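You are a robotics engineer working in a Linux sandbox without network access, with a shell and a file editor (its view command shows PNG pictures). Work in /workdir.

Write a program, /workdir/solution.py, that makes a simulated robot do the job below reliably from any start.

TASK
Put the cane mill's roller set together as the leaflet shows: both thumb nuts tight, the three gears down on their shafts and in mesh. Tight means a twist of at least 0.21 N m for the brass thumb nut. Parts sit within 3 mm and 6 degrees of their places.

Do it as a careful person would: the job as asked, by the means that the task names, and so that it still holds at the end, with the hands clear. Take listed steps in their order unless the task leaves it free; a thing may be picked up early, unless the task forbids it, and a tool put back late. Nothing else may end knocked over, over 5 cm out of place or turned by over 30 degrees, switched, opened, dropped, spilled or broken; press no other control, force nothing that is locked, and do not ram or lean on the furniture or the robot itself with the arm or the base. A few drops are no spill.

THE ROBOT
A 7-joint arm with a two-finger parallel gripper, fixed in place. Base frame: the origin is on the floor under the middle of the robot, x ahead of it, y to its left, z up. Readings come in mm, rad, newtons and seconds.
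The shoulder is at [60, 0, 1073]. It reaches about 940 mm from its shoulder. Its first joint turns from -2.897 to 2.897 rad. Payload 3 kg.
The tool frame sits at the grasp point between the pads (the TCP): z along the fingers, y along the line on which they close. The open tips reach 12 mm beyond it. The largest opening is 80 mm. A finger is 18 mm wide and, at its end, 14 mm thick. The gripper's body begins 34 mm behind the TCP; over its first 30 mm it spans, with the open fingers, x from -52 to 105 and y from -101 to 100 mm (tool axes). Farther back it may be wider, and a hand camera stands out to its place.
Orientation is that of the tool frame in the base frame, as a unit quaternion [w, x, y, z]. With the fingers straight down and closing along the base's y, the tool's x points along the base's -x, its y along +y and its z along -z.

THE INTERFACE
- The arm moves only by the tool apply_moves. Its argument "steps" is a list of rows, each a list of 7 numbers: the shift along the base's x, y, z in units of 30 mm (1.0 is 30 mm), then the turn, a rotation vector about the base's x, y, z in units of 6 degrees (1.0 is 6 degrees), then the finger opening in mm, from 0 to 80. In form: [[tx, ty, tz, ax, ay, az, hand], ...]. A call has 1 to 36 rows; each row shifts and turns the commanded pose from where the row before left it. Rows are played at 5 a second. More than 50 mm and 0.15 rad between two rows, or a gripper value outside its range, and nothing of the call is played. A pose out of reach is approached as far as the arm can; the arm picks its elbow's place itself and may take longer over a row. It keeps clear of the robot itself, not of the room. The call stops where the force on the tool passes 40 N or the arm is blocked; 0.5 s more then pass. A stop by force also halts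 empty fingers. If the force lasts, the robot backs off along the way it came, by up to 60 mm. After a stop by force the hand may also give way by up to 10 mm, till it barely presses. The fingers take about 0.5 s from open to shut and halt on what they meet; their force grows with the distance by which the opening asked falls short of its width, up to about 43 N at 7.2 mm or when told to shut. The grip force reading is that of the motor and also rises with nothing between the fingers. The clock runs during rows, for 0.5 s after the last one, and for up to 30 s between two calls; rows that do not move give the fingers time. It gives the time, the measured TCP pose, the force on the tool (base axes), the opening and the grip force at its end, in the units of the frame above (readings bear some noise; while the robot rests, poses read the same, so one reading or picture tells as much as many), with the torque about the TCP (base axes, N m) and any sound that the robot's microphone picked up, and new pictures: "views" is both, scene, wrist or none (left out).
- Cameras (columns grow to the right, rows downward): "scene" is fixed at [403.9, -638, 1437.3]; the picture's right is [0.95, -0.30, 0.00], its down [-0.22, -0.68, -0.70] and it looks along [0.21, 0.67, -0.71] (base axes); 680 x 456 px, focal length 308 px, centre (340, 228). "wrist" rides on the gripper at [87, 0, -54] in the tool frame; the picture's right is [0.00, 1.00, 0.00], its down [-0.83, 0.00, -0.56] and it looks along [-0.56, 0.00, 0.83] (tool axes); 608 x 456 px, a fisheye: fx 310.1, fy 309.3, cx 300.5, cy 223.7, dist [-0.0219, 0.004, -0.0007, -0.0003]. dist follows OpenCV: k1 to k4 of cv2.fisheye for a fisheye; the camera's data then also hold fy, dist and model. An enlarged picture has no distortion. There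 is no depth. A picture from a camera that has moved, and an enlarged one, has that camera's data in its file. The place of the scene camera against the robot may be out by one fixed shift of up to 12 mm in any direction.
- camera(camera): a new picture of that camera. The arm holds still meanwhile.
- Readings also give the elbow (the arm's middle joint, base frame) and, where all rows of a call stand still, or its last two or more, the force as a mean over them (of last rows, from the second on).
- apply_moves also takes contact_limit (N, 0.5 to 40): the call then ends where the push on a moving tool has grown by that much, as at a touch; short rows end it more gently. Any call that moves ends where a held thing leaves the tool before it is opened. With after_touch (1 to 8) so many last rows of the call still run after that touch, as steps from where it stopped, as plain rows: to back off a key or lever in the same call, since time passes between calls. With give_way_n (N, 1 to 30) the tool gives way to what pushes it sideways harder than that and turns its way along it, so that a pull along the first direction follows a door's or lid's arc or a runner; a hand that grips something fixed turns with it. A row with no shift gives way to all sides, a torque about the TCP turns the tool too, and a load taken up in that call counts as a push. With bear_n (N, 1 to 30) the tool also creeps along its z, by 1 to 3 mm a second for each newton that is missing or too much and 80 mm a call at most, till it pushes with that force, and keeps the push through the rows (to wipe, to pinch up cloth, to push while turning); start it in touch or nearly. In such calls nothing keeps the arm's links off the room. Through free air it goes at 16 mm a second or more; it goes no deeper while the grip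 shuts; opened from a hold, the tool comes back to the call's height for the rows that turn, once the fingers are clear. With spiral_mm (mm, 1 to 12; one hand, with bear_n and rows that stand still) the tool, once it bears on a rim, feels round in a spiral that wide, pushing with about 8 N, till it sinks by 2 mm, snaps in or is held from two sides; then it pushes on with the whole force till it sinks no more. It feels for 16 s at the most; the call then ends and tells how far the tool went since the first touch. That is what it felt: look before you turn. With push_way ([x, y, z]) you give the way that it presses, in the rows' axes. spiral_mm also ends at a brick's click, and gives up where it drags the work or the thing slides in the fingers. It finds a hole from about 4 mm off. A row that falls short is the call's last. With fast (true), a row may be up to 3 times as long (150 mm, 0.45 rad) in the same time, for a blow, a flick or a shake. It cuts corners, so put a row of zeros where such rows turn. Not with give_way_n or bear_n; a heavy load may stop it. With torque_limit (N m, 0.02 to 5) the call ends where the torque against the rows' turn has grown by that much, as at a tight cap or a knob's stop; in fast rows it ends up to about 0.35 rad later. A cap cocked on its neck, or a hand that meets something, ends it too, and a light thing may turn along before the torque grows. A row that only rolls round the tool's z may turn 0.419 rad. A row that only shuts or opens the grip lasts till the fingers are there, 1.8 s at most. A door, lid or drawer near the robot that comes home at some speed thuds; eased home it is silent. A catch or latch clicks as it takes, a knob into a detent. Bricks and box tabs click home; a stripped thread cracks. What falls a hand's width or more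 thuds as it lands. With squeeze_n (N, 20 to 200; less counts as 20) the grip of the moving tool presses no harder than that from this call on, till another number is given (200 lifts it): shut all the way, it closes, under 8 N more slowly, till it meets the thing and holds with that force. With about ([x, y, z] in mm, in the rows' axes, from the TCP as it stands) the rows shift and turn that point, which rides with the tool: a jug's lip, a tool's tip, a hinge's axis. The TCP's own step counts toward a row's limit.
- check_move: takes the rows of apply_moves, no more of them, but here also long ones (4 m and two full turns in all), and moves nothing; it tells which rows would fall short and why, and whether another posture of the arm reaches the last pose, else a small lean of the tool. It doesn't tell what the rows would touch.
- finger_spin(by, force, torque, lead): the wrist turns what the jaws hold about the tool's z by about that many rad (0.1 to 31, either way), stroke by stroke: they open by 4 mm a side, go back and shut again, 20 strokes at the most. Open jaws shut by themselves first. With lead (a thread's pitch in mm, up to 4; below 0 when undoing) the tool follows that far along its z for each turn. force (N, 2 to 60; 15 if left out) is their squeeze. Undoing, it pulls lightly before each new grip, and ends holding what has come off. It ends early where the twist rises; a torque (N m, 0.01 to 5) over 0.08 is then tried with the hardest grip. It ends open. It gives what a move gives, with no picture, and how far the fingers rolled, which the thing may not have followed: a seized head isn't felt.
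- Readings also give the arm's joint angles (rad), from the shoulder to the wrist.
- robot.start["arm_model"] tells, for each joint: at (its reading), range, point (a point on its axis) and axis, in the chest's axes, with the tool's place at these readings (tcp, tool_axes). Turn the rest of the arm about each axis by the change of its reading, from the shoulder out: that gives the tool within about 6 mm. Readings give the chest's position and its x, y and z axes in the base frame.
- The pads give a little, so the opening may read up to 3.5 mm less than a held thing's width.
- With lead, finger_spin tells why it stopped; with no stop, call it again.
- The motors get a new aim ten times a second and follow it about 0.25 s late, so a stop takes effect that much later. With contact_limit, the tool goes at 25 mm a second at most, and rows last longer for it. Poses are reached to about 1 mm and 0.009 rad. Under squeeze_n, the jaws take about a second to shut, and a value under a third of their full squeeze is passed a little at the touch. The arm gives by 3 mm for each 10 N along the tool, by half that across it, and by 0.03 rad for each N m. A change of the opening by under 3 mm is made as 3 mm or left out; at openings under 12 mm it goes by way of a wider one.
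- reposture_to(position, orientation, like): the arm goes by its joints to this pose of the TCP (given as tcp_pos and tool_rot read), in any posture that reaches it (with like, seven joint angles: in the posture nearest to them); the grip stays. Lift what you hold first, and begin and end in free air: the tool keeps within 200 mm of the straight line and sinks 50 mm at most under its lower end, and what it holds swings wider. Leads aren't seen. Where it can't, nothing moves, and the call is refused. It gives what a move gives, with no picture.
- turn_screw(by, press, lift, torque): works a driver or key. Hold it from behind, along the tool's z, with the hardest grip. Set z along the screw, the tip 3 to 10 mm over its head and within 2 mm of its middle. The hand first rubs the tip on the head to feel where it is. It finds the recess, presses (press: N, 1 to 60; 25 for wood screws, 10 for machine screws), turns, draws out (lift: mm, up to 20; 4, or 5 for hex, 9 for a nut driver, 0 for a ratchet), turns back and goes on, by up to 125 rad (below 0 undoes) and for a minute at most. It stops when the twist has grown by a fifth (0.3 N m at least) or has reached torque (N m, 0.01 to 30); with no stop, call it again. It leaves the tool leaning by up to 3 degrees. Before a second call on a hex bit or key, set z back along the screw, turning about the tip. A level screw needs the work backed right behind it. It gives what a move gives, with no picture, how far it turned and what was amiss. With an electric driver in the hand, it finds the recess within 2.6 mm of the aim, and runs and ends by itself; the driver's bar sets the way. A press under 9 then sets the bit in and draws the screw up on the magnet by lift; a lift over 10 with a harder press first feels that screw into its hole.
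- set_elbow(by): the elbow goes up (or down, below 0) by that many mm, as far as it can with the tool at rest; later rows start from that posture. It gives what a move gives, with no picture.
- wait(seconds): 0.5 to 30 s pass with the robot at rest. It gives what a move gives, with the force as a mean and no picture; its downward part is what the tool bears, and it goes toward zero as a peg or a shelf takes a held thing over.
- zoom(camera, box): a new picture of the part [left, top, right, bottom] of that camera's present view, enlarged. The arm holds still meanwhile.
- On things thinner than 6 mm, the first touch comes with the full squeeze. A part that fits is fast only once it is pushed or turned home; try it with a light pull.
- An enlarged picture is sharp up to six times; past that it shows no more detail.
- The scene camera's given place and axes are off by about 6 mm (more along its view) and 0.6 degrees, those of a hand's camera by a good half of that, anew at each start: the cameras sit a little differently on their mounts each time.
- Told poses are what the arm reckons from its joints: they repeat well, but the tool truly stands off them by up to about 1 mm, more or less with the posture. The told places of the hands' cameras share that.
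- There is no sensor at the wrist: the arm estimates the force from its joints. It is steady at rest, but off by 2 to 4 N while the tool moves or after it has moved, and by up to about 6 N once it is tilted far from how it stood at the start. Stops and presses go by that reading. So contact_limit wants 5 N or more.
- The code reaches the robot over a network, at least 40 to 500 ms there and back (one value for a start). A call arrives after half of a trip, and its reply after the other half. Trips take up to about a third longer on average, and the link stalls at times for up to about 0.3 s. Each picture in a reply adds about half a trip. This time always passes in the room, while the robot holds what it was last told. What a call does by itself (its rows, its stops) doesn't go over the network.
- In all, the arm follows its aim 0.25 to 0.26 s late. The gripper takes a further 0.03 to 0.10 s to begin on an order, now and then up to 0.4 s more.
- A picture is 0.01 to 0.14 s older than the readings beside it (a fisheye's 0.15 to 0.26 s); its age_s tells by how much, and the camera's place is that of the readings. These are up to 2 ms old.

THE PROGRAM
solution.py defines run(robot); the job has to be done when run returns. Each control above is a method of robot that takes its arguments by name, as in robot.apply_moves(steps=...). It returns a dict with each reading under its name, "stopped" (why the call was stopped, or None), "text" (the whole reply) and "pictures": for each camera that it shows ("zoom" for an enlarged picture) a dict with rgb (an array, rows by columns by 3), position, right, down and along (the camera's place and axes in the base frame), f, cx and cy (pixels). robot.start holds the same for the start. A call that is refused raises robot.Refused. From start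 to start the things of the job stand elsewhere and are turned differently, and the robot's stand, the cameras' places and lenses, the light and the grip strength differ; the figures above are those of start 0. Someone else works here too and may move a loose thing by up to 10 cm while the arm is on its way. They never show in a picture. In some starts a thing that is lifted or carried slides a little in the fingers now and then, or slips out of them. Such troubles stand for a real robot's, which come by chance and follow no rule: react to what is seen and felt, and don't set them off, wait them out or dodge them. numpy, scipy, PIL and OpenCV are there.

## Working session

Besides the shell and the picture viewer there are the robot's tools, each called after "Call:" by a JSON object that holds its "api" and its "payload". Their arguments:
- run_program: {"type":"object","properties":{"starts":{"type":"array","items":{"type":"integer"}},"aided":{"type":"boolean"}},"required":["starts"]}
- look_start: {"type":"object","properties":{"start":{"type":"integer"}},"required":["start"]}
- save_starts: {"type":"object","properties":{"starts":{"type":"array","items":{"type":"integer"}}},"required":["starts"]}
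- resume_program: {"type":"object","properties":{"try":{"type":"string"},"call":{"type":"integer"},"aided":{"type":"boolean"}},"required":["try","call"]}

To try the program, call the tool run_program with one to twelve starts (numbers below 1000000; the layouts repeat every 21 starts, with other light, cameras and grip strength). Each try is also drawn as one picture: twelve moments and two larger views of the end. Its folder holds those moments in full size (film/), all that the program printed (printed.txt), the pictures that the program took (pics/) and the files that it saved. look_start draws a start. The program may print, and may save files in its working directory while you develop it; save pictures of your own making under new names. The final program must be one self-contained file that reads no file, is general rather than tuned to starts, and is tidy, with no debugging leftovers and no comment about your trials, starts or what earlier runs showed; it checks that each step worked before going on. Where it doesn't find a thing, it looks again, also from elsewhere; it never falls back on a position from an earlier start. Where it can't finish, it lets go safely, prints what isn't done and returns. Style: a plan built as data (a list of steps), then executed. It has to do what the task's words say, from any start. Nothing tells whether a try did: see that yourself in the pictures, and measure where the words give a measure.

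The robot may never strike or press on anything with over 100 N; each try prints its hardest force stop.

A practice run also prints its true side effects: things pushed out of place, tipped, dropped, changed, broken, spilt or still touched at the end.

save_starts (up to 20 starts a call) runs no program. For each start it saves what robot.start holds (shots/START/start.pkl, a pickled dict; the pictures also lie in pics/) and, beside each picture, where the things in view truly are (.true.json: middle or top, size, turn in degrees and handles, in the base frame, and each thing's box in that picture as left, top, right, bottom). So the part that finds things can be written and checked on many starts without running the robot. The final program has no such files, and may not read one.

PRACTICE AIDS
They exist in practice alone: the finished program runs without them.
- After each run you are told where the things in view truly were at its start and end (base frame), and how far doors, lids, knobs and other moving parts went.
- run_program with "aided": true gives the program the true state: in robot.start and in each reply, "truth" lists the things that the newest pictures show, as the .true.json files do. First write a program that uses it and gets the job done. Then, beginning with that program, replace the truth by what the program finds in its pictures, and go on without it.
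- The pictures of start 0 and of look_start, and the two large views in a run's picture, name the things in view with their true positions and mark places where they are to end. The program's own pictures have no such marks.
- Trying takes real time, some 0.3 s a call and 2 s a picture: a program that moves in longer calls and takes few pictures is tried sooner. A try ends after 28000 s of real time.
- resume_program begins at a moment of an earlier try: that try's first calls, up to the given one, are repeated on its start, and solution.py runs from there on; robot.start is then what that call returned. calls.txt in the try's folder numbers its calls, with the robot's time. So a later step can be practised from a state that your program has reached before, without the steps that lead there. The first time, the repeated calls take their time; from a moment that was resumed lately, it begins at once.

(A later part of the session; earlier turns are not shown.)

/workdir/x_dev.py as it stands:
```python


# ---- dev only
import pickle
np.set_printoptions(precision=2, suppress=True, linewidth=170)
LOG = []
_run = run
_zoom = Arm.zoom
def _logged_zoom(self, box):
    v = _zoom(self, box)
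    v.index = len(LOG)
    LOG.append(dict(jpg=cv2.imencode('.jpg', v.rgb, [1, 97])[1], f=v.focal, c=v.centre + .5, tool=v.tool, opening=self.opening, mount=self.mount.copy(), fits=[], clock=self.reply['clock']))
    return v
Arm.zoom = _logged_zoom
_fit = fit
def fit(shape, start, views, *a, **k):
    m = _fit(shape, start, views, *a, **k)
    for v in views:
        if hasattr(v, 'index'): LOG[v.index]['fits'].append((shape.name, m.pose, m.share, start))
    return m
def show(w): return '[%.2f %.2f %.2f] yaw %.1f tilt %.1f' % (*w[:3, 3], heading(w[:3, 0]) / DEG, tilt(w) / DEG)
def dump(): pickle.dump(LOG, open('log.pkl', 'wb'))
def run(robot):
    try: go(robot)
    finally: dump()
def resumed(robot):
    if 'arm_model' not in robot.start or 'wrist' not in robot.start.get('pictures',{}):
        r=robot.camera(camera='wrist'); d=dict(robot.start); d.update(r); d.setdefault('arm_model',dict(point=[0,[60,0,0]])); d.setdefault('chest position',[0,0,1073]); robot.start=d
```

```bash
cd /workdir && ls && cat build.sh && wc -l src/*.py x_dev.py x_log.py
```

```text
base.py
build.sh
c1.py
c10.py
c11.py
c12.py
c13.py
c14.py
c15.py
c16.py
c17.py
c2.py
c3.py
c4.py
c5.py
c6.py
c7.py
c8.py
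c9.py
dev.py
e1.py
e2.py
e3.py
e4.py
e5.py
f12.pkl
g1.py
g2.py
g3.py
g4.py
g5.py
geo.py
m12.pkl
m12_6.pkl
m12_7.pkl
mont.py
o1.txt
o2.txt
pics
runs
sc
shots
solution.py
src
start0
t1.py
t2.py
t3.py
t4.py
t5.py
t6.py
t7.py
t8.py
tab.py
v
vw.py
x1.py
x2.py
x3.py
x4.py
x5.py
x6.py
x_dev.py
x_log.py
#!/bin/bash
cd /workdir; cat src/[1-8]*.py "$@" > solution.py; python3 -c "import ast;ast.parse(open('solution.py').read())" && wc -l solution.py
  100 src/10_head.py
  269 src/20_shapes.py
  266 src/30_vision.py
  129 src/40_find.py
  154 src/50_arm.py
  268 src/60_scene.py
  122 src/70_grips.py
  210 src/75_hand.py
  281 src/80_fitter.py
   28 x_dev.py
   57 x_log.py
 1884 total
```

```bash
cd /workdir && cat src/10_head.py src/20_shapes.py src/30_vision.py
```

```text
"""Assembles the cane mill's roller set in the order of its leaflet.

Every part is found by matching its edges in the hand camera's pictures, taken,
measured again in the fingers, and felt into its place.  Units: mm, rad, N.
"""
import functools
import itertools
from collections import namedtuple

import cv2
import numpy as np
from scipy.optimize import least_squares
from scipy.spatial.transform import Rotation

DEG = np.pi / 180
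EX, EY, UP = np.eye(3)


class Trouble(Exception):
    """A step did not work out."""


# ---------------------------------------------------------------- poses

def turn(vector):
    return cv2.Rodrigues(np.asarray(vector, float))[0]


def turn_of(axes):
    return Rotation.from_matrix(axes).as_rotvec()


def pose(place=(0, 0, 0), axes=np.eye(3)):
    result = np.eye(4)
    result[:3, :3], result[:3, 3] = axes, place
    return result


def spun(angle, axis=UP):
    return pose(axes=turn(np.multiply(axis, angle)))


def flat(x, y, z, yaw=0.0):
    return pose((x, y, z), turn((0, 0, yaw)))


def levelled(where):
    return flat(*where[:3, 3], heading(where[:3, 0]))


def shifted(start, by):
    return pose(start[:3, 3] + by, start[:3, :3])


def inverse(forward):
    return pose(-forward[:3, :3].T @ forward[:3, 3], forward[:3, :3].T)


def carry(where, points):
    return np.asarray(points, float) @ where[:3, :3].T + where[:3, 3]


def unit(vector):
    return vector / np.maximum(np.linalg.norm(vector, axis=-1, keepdims=True), 1e-9)


def heading(vector):
    return float(np.arctan2(vector[1], vector[0]))


def level(angle):
    return np.array([np.cos(angle), np.sin(angle), 0.0])


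def wrap(angle, period=2 * np.pi):
    return (angle + period / 2) % period - period / 2


def tilt(where):
    return float(np.arccos(np.clip(where[2, 2], -1, 1)))


def apart(one, other):
    """Level distance between two poses."""
    return float(np.linalg.norm(one[:2, 3] - other[:2, 3]))


def swing(source, target):
    """The shortest rotation that takes one direction to another."""
    normal = np.cross(source, target)
    return turn(unit(normal) * np.arctan2(np.linalg.norm(normal), source @ target))


def span(half, step):
    count = int(round(half / step))
    return np.arange(-count, count + 1) * step


def square_grid(half, step):
    return np.array([(x, y, 0.0) for x in span(half, step) for y in span(half, step)])


# ---------------------------------------------------------------- the parts' shapes

class Shape:
    """The edges and solids of a thing, in its own axes."""

    def __init__(self, name, period=None):
        self.name, self.period = name, period
        self.points = np.zeros((0, 3))
        self.tangents = np.zeros((0, 3))
        self.tubes, self.outlined, self.toothed, self.boxes, self.patches = [], [], [], [], []
        self.grain = None

    def add(self, points, tangents):
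        self.points = np.vstack([self.points, points])
        self.tangents = np.vstack([self.tangents, unit(np.asarray(tangents, float))])
        return self

    def ring(self, radius, z, count, at=(0, 0)):
        angle = np.arange(count) * 2 * np.pi / count
        cos, sin = np.cos(angle), np.sin(angle)
        return self.add(np.c_[at[0] + radius * cos, at[1] + radius * sin, np.full(count, z)],
                        np.c_[-sin, cos, np.zeros(count)])

    def line(self, start, end, count):
        start, end = np.array(start, float), np.array(end, float)
        share = (np.arange(count) + 1) / (count + 1)
        return self.add(start + np.outer(share, end - start), np.tile(end - start, (count, 1)))

    def rectangle(self, half_x, half_y, z, counts, at=(0, 0)):
        x, y = at
        for side in (-1, 1):
            self.line((x - half_x, y + side * half_y, z), (x + half_x, y + side * half_y, z), counts[0])
            self.line((x + side * half_x, y - half_y, z), (x + side * half_x, y + half_y, z), counts[1])
        return self

    def tube(self, radius, low, high, outline=0, at=(0, 0)):
        self.tubes.append((np.array(at, float), radius, low, high))
        if outline:
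            self.outlined.append((np.array(at, float), radius, np.linspace(low, high, outline + 2)[1:-1]))
        return self

    def box(self, low, high):
        self.boxes.append((np.array(low, float), np.array(high, float)))
        return self

    def patch(self, colour, xs, ys, zs):
        self.patches.append((colour, np.array(list(itertools.product(xs, ys, zs)), float)))
        return self

    def round_patch(self, colour, radius, z, middles=((0, 0),)):
        points = [(*at, z) + radius * level(angle) for at in middles for angle in np.arange(8) * np.pi / 4]
        self.patches.append((colour, np.array(points)))
        return self

    def hides(self, points, eye, slack=-0.45):
        """Which points the solids hide from the eye, both in the shape's axes."""
        ray = eye - points
        ray = np.where(np.abs(ray) < 1e-6, 1e-6, ray)
        hidden = np.zeros(len(points), bool)
        for low, high in self.boxes:
            a, b = (low - slack - points) / ray, (high + slack - points) / ray
            hidden |= np.maximum(np.minimum(a, b).max(1), 0) < np.minimum(np.maximum(a, b).min(1), 1)
        square = (ray[:, :2] ** 2).sum(1)
        for at, radius, low, high in self.tubes:
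            offset = points[:, :2] - at
            middle = -(offset * ray[:, :2]).sum(1) / square
            half = np.sqrt(np.maximum(middle ** 2 - ((offset ** 2).sum(1) - (radius + slack) ** 2) / square, 0))
            a, b = (low - slack - points[:, 2]) / ray[:, 2], (high + slack - points[:, 2]) / ray[:, 2]
            enter = np.maximum(np.maximum(middle - half, np.minimum(a, b)), 0)
            hidden |= enter < np.minimum(np.minimum(middle + half, np.maximum(a, b)), 1)
        return hidden

    def gap(self, points):
        """Distance of points, in the shape's axes, from its solids."""
        gaps = [np.linalg.norm(np.maximum(np.maximum(low - points, points - high), 0), axis=1)
                for low, high in self.boxes]
        for at, radius, low, high in self.tubes + self.toothed:
            across = np.linalg.norm(points[:, :2] - at, axis=1) - radius
            along = np.maximum(low - points[:, 2], points[:, 2] - high)
            gaps.append(np.hypot(np.maximum(across, 0), np.maximum(along, 0)))
        return np.min(gaps, axis=0)

    def cloud(self):
        return self.skin(8)

    def middle(self):
        return (self.cloud.min(0) + self.cloud.max(0)) / 2

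    def size(self):
        """How far the solids reach from the middle."""
        return float(np.linalg.norm(self.cloud - self.middle, axis=1).max())

    def skin(self, spacing):
        """Points all over the solids."""
        def steps(low, high):
            return np.linspace(low, high, int(np.ceil((high - low) / spacing)) + 1)
        clouds = []
        for low, high in self.boxes:
            grid = np.array(list(itertools.product(*map(steps, low, high))))
            clouds.append(grid[((grid == low) | (grid == high)).any(1)])
        for at, radius, low, high in self.tubes + self.toothed:
            rim = [radius * level(arc / radius) for arc in steps(0, 2 * np.pi * radius)]
            clouds += [np.add(rim, (*at, z)) for z in steps(low, high)]
        return np.vstack(clouds)

    def edges(self, where, eye):
        """The edge points and their directions that show from the eye, in the base frame."""
        eye = carry(inverse(where), eye)
        points, tangents = [self.points], [self.tangents]
        for at, radius, heights in self.outlined:
            toward = eye[:2] - at
            if np.linalg.norm(toward) > 1.3 * radius:
                spread = np.arccos(radius / np.linalg.norm(toward))
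                for side in (-spread, spread):
                    rim = at + radius * level(heading(toward) + side)[:2]
                    points.append(np.c_[np.tile(rim, (len(heights), 1)), heights])
                    tangents.append(np.tile(UP, (len(heights), 1)))
        points, tangents = np.vstack(points), np.vstack(tangents)
        shown = ~self.hides(points, eye)
        return carry(where, points[shown]), tangents[shown] @ where[:3, :3].T


# The frame's axes: x through its posts, z = 0 on the table.
POSTS = ((90, 0), (-90, 0))
SHAFTS = ((0, 20), (36, -16), (-36, -16))
BASE_TOP, BEARING_TOP, POST_TOP, STUD_TOP = 20.0, 33.0, 108.2, 121.2
ROLLER_FOOT = 22.3
JOURNAL, BARREL_TOP, ROUND_TOP, ROLLER_LENGTH = 12.0, 81.0, 101.0, 119.0
PLATE_THICK, TAB_Y, TAB_TOP = 6.0, -49.0, 30.0
BUSH_BODY, BUSH_HEIGHT = 6.0, 14.0
NUT_HEIGHT = 17.5
GEAR_THICK, GEAR_HEIGHT = 12.0, 22.0
TRAY_FLOOR, TRAY_RIM = 4.0, 16.0


def frame_shape():
    shape = Shape('frame', 2 * np.pi).box((-110, -60, 0), (110, 62, BASE_TOP))
    for at in SHAFTS:
        shape.ring(13.9, BEARING_TOP - 0.2, 36, at).ring(7.45, BEARING_TOP, 20, at)
        shape.tube(14, BASE_TOP, BEARING_TOP - 0.2, at=at)
    for at in POSTS:
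        shape.ring(9, POST_TOP, 28, at).tube(9, BASE_TOP, POST_TOP, 8, at)
        shape.ring(3.1, STUD_TOP, 10, at).tube(3.8, POST_TOP, STUD_TOP - 0.8, at=at)
    return shape.patch('green', span(102, 34), (-52, 54), [BASE_TOP]).round_patch('brass', 11, BEARING_TOP, SHAFTS)


def roller_shape(name, radius, rim, fluted):
    shape = Shape(name, np.pi / 2)
    shape.radius, shape.grain = radius, Shape('barrel').tube(radius - 0.4, JOURNAL, BARREL_TOP)
    for z in np.linspace(JOURNAL + 7, BARREL_TOP - 7, 8):
        shape.grain.ring(radius - 0.8, z, 15)
    if fluted:
        shape.grain.tangents[:] = UP
    shape.tube(radius - 0.4, JOURNAL, BARREL_TOP, 16).ring(rim, BARREL_TOP, 48).ring(rim, JOURNAL, 32)
    shape.tube(7, 0, JOURNAL, 3).ring(6.7, 0, 12)
    shape.tube(7, BARREL_TOP, ROUND_TOP, 6).ring(7, ROUND_TOP, 12)
    shape.box((-5, -5, ROUND_TOP), (5, 5, ROLLER_LENGTH - 1.5))
    shape.rectangle(3.45, 3.45, ROLLER_LENGTH, (3, 3)).rectangle(5, 5, ROLLER_LENGTH - 1.5, (4, 4))
    for x, y in itertools.product((-5, 5), repeat=2):
        shape.line((x, y, ROUND_TOP), (x, y, ROLLER_LENGTH - 1.5), 5)
    return shape


def plate_shape():
    shape = Shape('bearing plate', 2 * np.pi)
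    shape.box((-108, -54, 0), (108, 50, PLATE_THICK)).box((-18, -54, PLATE_THICK), (18, -44, TAB_TOP))
    shape.rectangle(107.85, 51.8, PLATE_THICK, (26, 13), (0, -2)).rectangle(18, 5, TAB_TOP - 0.4, (6, 2), (0, TAB_Y))
    for at in SHAFTS:
        shape.ring(11.9, PLATE_THICK, 28, at)
    for at in POSTS:
        shape.ring(4.6, PLATE_THICK, 18, at)
    return shape.patch('green', span(100, 25), (-38, 42), [PLATE_THICK])


def bush_shape():
    shape = Shape('bush').tube(11.5, 0, BUSH_BODY, 2).tube(16, BUSH_BODY, BUSH_HEIGHT - 0.4, 4)
    shape.round_patch('brass', 11, BUSH_HEIGHT / 2)
    return shape.ring(15.8, BUSH_HEIGHT - 0.1, 44).ring(7.85, BUSH_HEIGHT, 28).ring(15.9, BUSH_BODY + 0.1, 36)


def nut_shape():
    shape = Shape('thumb nut').tube(10, 0, 5).tube(14.8, 5, NUT_HEIGHT - 0.5, 5)
    shape.round_patch('brass', 9, NUT_HEIGHT / 2)
    return shape.ring(14.0, NUT_HEIGHT, 56).ring(14.6, 5.2, 24)


def gear_shape(name, teeth, root, tip):
    shape = Shape(name, np.pi / 2)
    shape.teeth, shape.toothed = teeth, [(np.zeros(2), tip, 0, GEAR_THICK)]
    shape.round_patch('dark', root - 2, GEAR_THICK)
    shape.tube(root, 0, GEAR_THICK).tube(12, GEAR_THICK, GEAR_HEIGHT - 0.6).ring(11.5, GEAR_HEIGHT, 24)
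    shape.rectangle(5.43, 5.43, GEAR_HEIGHT, (6, 6))
    top = GEAR_THICK * UP
    for angle in np.arange(teeth) * 2 * np.pi / teeth:
        out, side, between = level(angle), level(angle + np.pi / 2), angle + np.pi / teeth
        shape.add([tip * out + top, root * level(between) + top], [side, level(between + np.pi / 2)])
        for flank in (-side, side):
            shape.add([(root + 2.5) * out + 2.45 * flank + top, (tip - 1.5) * out + 1.55 * flank + top],
                      [out, out - 0.4 * flank])
    return shape


def tray_shape(name, rings=(), rails=()):
    shape = Shape(name, 2 * np.pi)
    for side in (-1, 1):
        shape.line((-125, side * 154.5, 15), (125, side * 154.5, 15), 28)
        shape.line((side * 139.5, -140, 15), (side * 139.5, 140, 15), 30)
        shape.box((-139, side * 152 - 2.5, 0), (139, side * 152 + 2.5, TRAY_RIM - 1))
        shape.box((side * 137 - 2.5, -154, 0), (side * 137 + 2.5, 154, TRAY_RIM - 1))
    for at in rings:
        shape.tube(19.5, TRAY_FLOOR, 17, at=at).ring(19.3, 17, 20, at).ring(8, 17, 10, at)
    for x in rails:
        shape.box((x - 5, 20, TRAY_FLOOR), (x + 5, 120, TRAY_RIM)).rectangle(5, 50, TRAY_RIM, (2, 20), (x, 70))
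    shape.grain = shape
    return shape


def leaflet_shape():
    """The leaflet in the axes of its lower edge, with y leading behind it."""
    shape = Shape('leaflet', 2 * np.pi).line((-210, 0, 1), (210, 0, 1), 40)
    for x in (-210, 210):
        shape.line((x, 0, 1), (x, 134, 265), 24)
    for low in range(0, 265, 14):
        shape.box((-210, low * 134 / 265 + 1, low), (210, 195, low + 14))
    return shape


def corner_shape():
    """The table's front corner at the wall: x runs along the front edge to the right, y to the back."""
    shape = Shape('table corner', 2 * np.pi).line((0, 0, 0), (700, 0, 0), 50).line((0, 0, 0), (0, 450, 0), 60)
    return shape.patch('red', [0], span(200, 50) + 150, (15, 40))


@functools.cache
def finger_shape(opening):
    """Both fingers in the tool's axes, with the edges of their tips that face the camera."""
    shape = Shape('fingers')
    for side in (-1, 1):
        inner, seam, outer = side * (opening / 2 + np.array([0, 9.3, 14]))
        shape.line((9, inner, 9.3), (9, outer, 9.3), 14).line((9, seam, -6), (9, seam, 9), 8)
        for half, near, far, back, front in ((9, 0, 14, -7, 12), (10.5, 2, 19, -18, -7), (10.5, 7, 27, -36, -18)):
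            near, far = sorted((side * (opening / 2 + near), side * (opening / 2 + far)))
            shape.box((-half, near, back), (half, far, front))
    return shape


FRAME, PLATE, BUSH, NUT = frame_shape(), plate_shape(), bush_shape(), nut_shape()
LEAFLET, CORNER = leaflet_shape(), corner_shape()
TRAYS = (tray_shape('roller tray', rings=((-60, 75), (60, 90), (60, -20))), tray_shape('gear tray', rails=(-65, 65)))
TRAY_BOTTOM = Shape('tray bottom').box((-138, -153, 0), (138, 153, TRAY_FLOOR))
LARGE_ROLLER = roller_shape('large roller', 27.0, 26.2, fluted=True)
SMALL_ROLLER = roller_shape('small roller', 21.0, 20.3, fluted=False)
LARGE_GEAR = gear_shape('large gear', 16, 24.5, 32.3)
SMALL_GEAR = gear_shape('small gear', 12, 17.2, 25.0)
ROLLERS, GEARS = (LARGE_ROLLER, SMALL_ROLLER), (LARGE_GEAR, SMALL_GEAR)
PALM = Shape('palm').box((-21, -103, -105), (21, 103, -34))
HAND = Shape('hand').box((-23, -105, -105), (23, 105, -32)).box((-54, -19, -82), (-23, 19, -40))
HAND.box((23, -18, -96), (108, 18, -33)).tube(90, -140, -102).tube(60, -260, -140)
HAND_SKIN = HAND.skin(8)


@functools.cache
def finger_skin(opening):
    return finger_shape(opening).skin(4)


# ---------------------------------------------------------------- pictures and edge matching

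HAND_CAMERA = pose((87, 0, -54), np.array([[0, 1, 0], [-0.8269, 0, -0.5623], [-0.5623, 0, 0.8269]]).T)


class View:
    """An enlarged picture of the hand camera.  `mount` holds how that sits off its told place."""

    def __init__(self, picture, mount, tool, opening):
        self.rgb = np.ascontiguousarray(picture['rgb'])
        self.height, self.width = self.rgb.shape[:2]
        self.focal, self.centre = float(picture['f']), np.array([picture['cx'], picture['cy']]) - 0.5
        self.mount, self.tool, self.fingers = mount, tool, finger_shape(round(opening, 1))
        self.hand = [(self.fingers, tool), (PALM, tool)]
        self.fields, self.extents, self.smooth, self.placed = {}, {}, None, (None, None)

    @property
    def camera(self):
        if self.placed[0] != tuple(self.mount):
            self.placed = tuple(self.mount), self.tool @ HAND_CAMERA @ pose(self.mount[:3], turn(self.mount[3:]))
        return self.placed[1]

    @property
    def eye(self):
        return self.camera[:3, 3]

    def project(self, points):
        local = (points - self.eye) @ self.camera[:3, :3]
        return local[..., :2] / np.maximum(local[..., 2:], 1e-3) * self.focal + self.centre

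    def spread(self, points, shifts):
        """Columns and rows of all points under all shifts."""
        lens = np.array([[self.focal, 0, 0], [0, self.focal, 0], [*self.centre, 1]])
        fixed, moved = ((part @ self.camera[:3, :3] @ lens).T.astype(np.float32) for part in (points - self.eye, shifts))
        column, row, depth = (fixed[k] + moved[k, :, None] for k in range(3))
        depth = np.maximum(depth, 1)
        return column / depth, row / depth

    def scale(self, point):
        """Pixels to the millimetre at a point."""
        return self.focal / max(np.linalg.norm(point - self.eye), 1.0)

    def shows(self, points, blockers=(), border=4):
        """Which points lie in the picture, clear of the hand and of the (shape, pose) blockers."""
        pixels = self.project(points)
        shown = (pixels > border).all(1) & (pixels < (self.width - border, self.height - border)).all(1)
        low, high = pixels.min(0, initial=1e9), pixels.max(0, initial=-1e9)
        for shape, where in [*blockers, *self.hand]:
            near, far = self.extent(shape, where)
            if (low < far).all() and (high > near).all():
                back = inverse(where)
                shown &= ~shape.hides(carry(back, points), carry(back, self.eye), 1.0)
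        return shown

    def extent(self, shape, where):
        """The corners of the part of the picture that a thing covers."""
        key = shape, where.tobytes()
        if key not in self.extents:
            pixels = self.project(carry(where, shape.cloud))
            self.extents[key] = pixels.min(0) - 25, pixels.max(0) + 25
        return self.extents[key]

    def tones(self):
        if self.smooth is None:
            self.smooth = cv2.GaussianBlur(np.sqrt(self.rgb.astype(np.float32) / 255), (0, 0), 0.9)
        return self.smooth

    def paint(self, colour):
        """A map of where the picture is green, brass, red or dark."""
        if colour not in self.fields:
            tones = np.log(cv2.GaussianBlur(self.tones(), (0, 0), 1.0) + 0.02)
            red, green, blue = cv2.split(tones)
            mask = {'green': (green - red > 0.05) & (green - blue > 0.10),
                    'brass': (green - blue > 0.22) & (red - green > -0.03),
                    'red': (red - green > 0.33) & (green - blue < 0.1),
                    'dark': green < np.percentile(green[::8, ::8], 85) - 0.12}[colour]
            self.fields[colour] = mask.astype(np.float32)
        return self.fields[colour]

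    def field(self, blur):
        """Direction of the edges as (cos, sin) of twice their normal's angle, faded where they are faint."""
        blur = float(np.clip(2 ** (round(2 * np.log2(max(blur, 0.1))) / 2), 0.7, 11.3))
        if blur not in self.fields:
            tones = cv2.GaussianBlur(self.tones(), (0, 0), 0.4 * blur)
            across, down = (cv2.Sobel(tones, cv2.CV_32F, *way) / 8 for way in ((1, 0), (0, 1)))
            tensor = np.dstack([(across * across).sum(2), (down * down).sum(2), (across * down).sum(2)])
            xx, yy, xy = cv2.split(cv2.GaussianBlur(tensor, (0, 0), 0.7 * blur))
            total = xx + yy + cv2.GaussianBlur(xx + yy, (0, 0), 4 * blur) * 0.25 + (0.008 / np.sqrt(blur)) ** 2
            self.fields[blur] = np.dstack([(xx - yy) / total, 2 * xy / total])
        return self.fields[blur]

    def grain(self):
        """Like `field`, for the finest lines however faint."""
        if 'grain' not in self.fields:
            grey = self.tones().mean(2)
            grey = grey - cv2.GaussianBlur(grey, (0, 0), 2.5)
            across, down = (cv2.Sobel(grey, cv2.CV_32F, *way) / 8 for way in ((1, 0), (0, 1)))
            xx, yy, xy = cv2.split(cv2.GaussianBlur(np.dstack([across ** 2, down ** 2, across * down]), (0, 0), 2))
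            self.fields['grain'] = cv2.GaussianBlur(np.dstack([xx - yy, 2 * xy]) / (xx + yy + 1e-6)[..., None], (0, 0), 2)
        return self.fields['grain']

    def normals(self, points, tangents):
        pixels = self.project(points)
        along = unit(self.project(points + 0.1 * tangents) - pixels)
        return pixels, np.stack([-along[..., 1], along[..., 0]], -1)

    def edge_offsets(self, pixels, normals, reach):
        """How far along each normal the best edge of that direction lies, and whether there is one."""
        steps = span(reach + 1.5, 0.5)
        line = pixels[:, None] + normals[:, None] * steps[None, :, None]
        aside = normals[:, None, ::-1] * (1, -1)
        left, right = (sample(self.tones(), line + side * aside) for side in (-1, 1))
        profile = (left + right) / 2
        rise = np.linalg.norm(profile[:, 2:] - profile[:, :-2], axis=2)
        skew = np.linalg.norm(right - left, axis=2)[:, 1:-1] / 2
        steps = steps[1:-1]
        peak = (rise[:, 1:-1] >= rise[:, :-2]) & (rise[:, 1:-1] > rise[:, 2:]) & (rise > 1.8 * skew)[:, 1:-1]
        merit = np.sqrt(rise[:, 1:-1]) * np.exp(-0.5 * (steps[1:-1] / reach) ** 2) * peak
        row, best = np.arange(len(pixels)), merit.argmax(1) + 1
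        before, top, after = (rise[row, best + k] for k in (-1, 0, 1))
        exact = steps[best] + 0.25 * (before - after) / np.minimum(before - 2 * top + after, -1e-6)
        return exact, peak[row, best - 1] & (top > 0.007)


def sample(image, pixels):
    pixels = np.clip(pixels, -1e4, 1e4).astype(np.float32)
    return cv2.remap(image, pixels[..., 0], pixels[..., 1], cv2.INTER_LINEAR)


def painted(views, points, colour, shifts=np.zeros((1, 3)), blockers=()):
    """Under each shift, the share of the points in view that have the colour."""
    hits, count = np.zeros(len(shifts)), 0
    for view in views:
        shown = points[view.shows(points, blockers)]
        if len(shown):
            hits += cv2.remap(view.paint(colour), *view.spread(shown, shifts), cv2.INTER_LINEAR).sum(1)
            count += len(shown)
    return hits / max(count, 1)


def agreement(shape, views, start, shifts, step, blockers, of_grain=False):
    """Under each shift, how well the directions of the shape's edges agree with the pictures."""
    total, count = np.zeros(len(shifts)), 0
    for view in views:
        points, tangents = (part[::1 + (step > 3)] for part in shape.edges(start, view.eye))
        shown = view.shows(points, blockers)
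        if shown.sum() >= 8:
            _, normals = view.normals(points[shown], tangents[shown])
            field = view.grain() if of_grain else view.field(0.6 * step * view.scale(start[:3, 3]))
            found = cv2.remap(field, *view.spread(points[shown], shifts), cv2.INTER_LINEAR)
            total += found[..., 0] @ (normals[:, 0] ** 2 - normals[:, 1] ** 2)
            total += found[..., 1] @ (2 * normals[:, 0] * normals[:, 1])
            count += shown.sum() + 0.2 * (~shown).sum()
    return total / max(count, 1)


def scan(shape, views, starts, shifts, step, blockers=()):
    """Scores of all start poses (rows) under all shifts (columns)."""
    scores = np.zeros((len(starts), len(shifts)))
    for row, start in enumerate(starts):
        scores[row] = agreement(shape, views, start, shifts, step, blockers)
        if shape.grain and step > 2:
            scores[row] = 0.7 * scores[row] + 0.3 * agreement(shape.grain, views, start, shifts, step, blockers, True)
        for colour, points in shape.patches if step > 3 else ():
            scores[row] -= 0.5 * (1 - painted(views, carry(start, points), colour, shifts, blockers))
    return scores


def best_of(shape, views, starts, shifts, step, blockers=()):
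    scores = scan(shape, views, starts, shifts, step, blockers)
    row, column = np.unravel_index(scores.argmax(), scores.shape)
    return shifted(starts[row], shifts[column]), scores[row, column]


Match = namedtuple('Match', 'pose share count')
FREE = (20, 20, 20, 0.5, 0.5, 0.5)
ANY_LEVEL = (20, 20, 20, 0.002, 0.002, 0.5)
UPRIGHT = (20, 20, 3, 0.002, 0.002, 0.5)
ON_LEVEL = (20, 20, 1.0, 0.002, 0.002, 0.5)
RESTING = (20, 20, 0.1, 0.0005, 0.0005, 0.5)


def edge_equations(shape, where, view, reach, blockers):
    """For each edge point in view: its place, the direction in which it is measured, and its miss in mm."""
    points, tangents = shape.edges(where, view.eye)
    shown = view.shows(points, blockers)
    points, tangents = points[shown], tangents[shown]
    if len(points) < 4:
        return None
    pixels, normals = view.normals(points, tangents)
    offsets, found = view.edge_offsets(pixels, normals, max(1.5, reach * view.scale(where[:3, 3])))
    slope = np.stack([((view.project(points + 0.1 * axis) - pixels) * normals).sum(1) for axis in np.eye(3)], 1) * 10
    size = np.linalg.norm(slope, axis=1)
    return points, slope / size[:, None], np.where(found, offsets / size, 1e3), 1 / np.median(size)


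def fit(shape, start, views, freedom=ON_LEVEL, reach=2.0, blockers=(), axes=np.eye(3), of_fingers=()):
    """Moves a pose till the shape's edges lie on those of the pictures.

    `freedom` tells how far it may be off along and about `axes`.  Given views of
    the fingers, the camera's mount is adjusted as well.
    """
    where, moved = start.copy(), np.zeros(6)
    mount = of_fingers[0].mount if of_fingers else None
    stiffness = 1 / np.r_[freedom, (5, 5, 5, 0.007, 0.007, 0.007) if mount is not None else (1e-6,) * 6] ** 2
    share, count = 0.0, 0
    for window in [*np.geomspace(max(reach, 0.6), 0.6, 6), 0.6, 0.5]:
        normal, pull, hits, count = np.diag(stiffness), np.zeros(12), 0, 0
        pull[:6] -= stiffness[:6] * moved
        if mount is not None:
            pull[6:] -= stiffness[6:] * mount
        for view in [*views, *of_fingers]:
            own = view in of_fingers
            equations = edge_equations(*((view.fingers, view.tool) if own else (shape, where)), view, window, blockers)
            if equations is None:
                continue
            points, slope, miss, pixel = equations
            camera = view.camera
            rows = np.hstack([slope @ axes, np.cross(points - where[:3, 3], slope) @ axes,
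                              -slope @ camera[:3, :3], -np.cross(points - camera[:3, 3], slope) @ camera[:3, :3]])
            if own:
                rows[:, :6] = 0
            blur = max(0.5 * window, 0.7 * pixel)
            weight = (miss < 999) / (1 + (miss / blur) ** 2) ** 2 / (0.25 if own else max(0.5, 1.5 * pixel)) ** 2
            normal += rows.T @ (rows * weight[:, None])
            pull += rows.T @ (weight * miss)
            hits += (np.abs(miss) < max(0.45, pixel)).sum()
            count += len(miss)
        change = np.linalg.solve(normal, pull)
        moved += change[:6]
        where = pose(where[:3, 3] + axes @ change[:3], turn(axes @ change[3:6]) @ where[:3, :3])
        if mount is not None:
            mount += change[6:]
        share = hits / max(count, 1)
    return Match(where, share, count)


def turns_of(shape, where, half, step):
    """The pose turned about its own axis, unless the shape is round."""
    if shape.period is None:
        return [where]
    return [where @ spun(angle) for angle in span(min(half, shape.period / 2), step)]


def rocks_of(shape, where, half, step):
    """The pose tipped to all sides about the shape's middle."""
    return [where @ pose(shape.middle) @ pose(axes=turn(way)) @ pose(-shape.middle) for way in square_grid(half, step)]


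def locate(shape, guess, views, within=6.0, yaw=0.1, freedom=ON_LEVEL, blockers=(), heights=(0,), rock=0.0):
    """Searches round a guess and fits the best candidate."""
    size = np.linalg.norm(shape.points[:, :2], axis=1).max()
    step = max(1.0, within / (4 if rock else 12))
    while True:
        heights = span(within, step) if rock else heights
        shifts = np.vstack([square_grid(within, step) + height * UP for height in heights])
        turning = min(1.3 * step / size, 6 * DEG)
        if rock:
            guess, _ = best_of(shape, views, rocks_of(shape, guess, rock, rock / 2), shifts, step, blockers)
        guess, _ = best_of(shape, views, turns_of(shape, guess, yaw, turning), shifts, step, blockers)
        if step == 1.0:
            return fit(shape, guess, views, freedom, 1.5, blockers)
        within, step, heights, rock = 2 * step, max(1.0, step / 2.5), (0,), rock / 2.5
        yaw = yaw if size < 40 else 2 * turning
```

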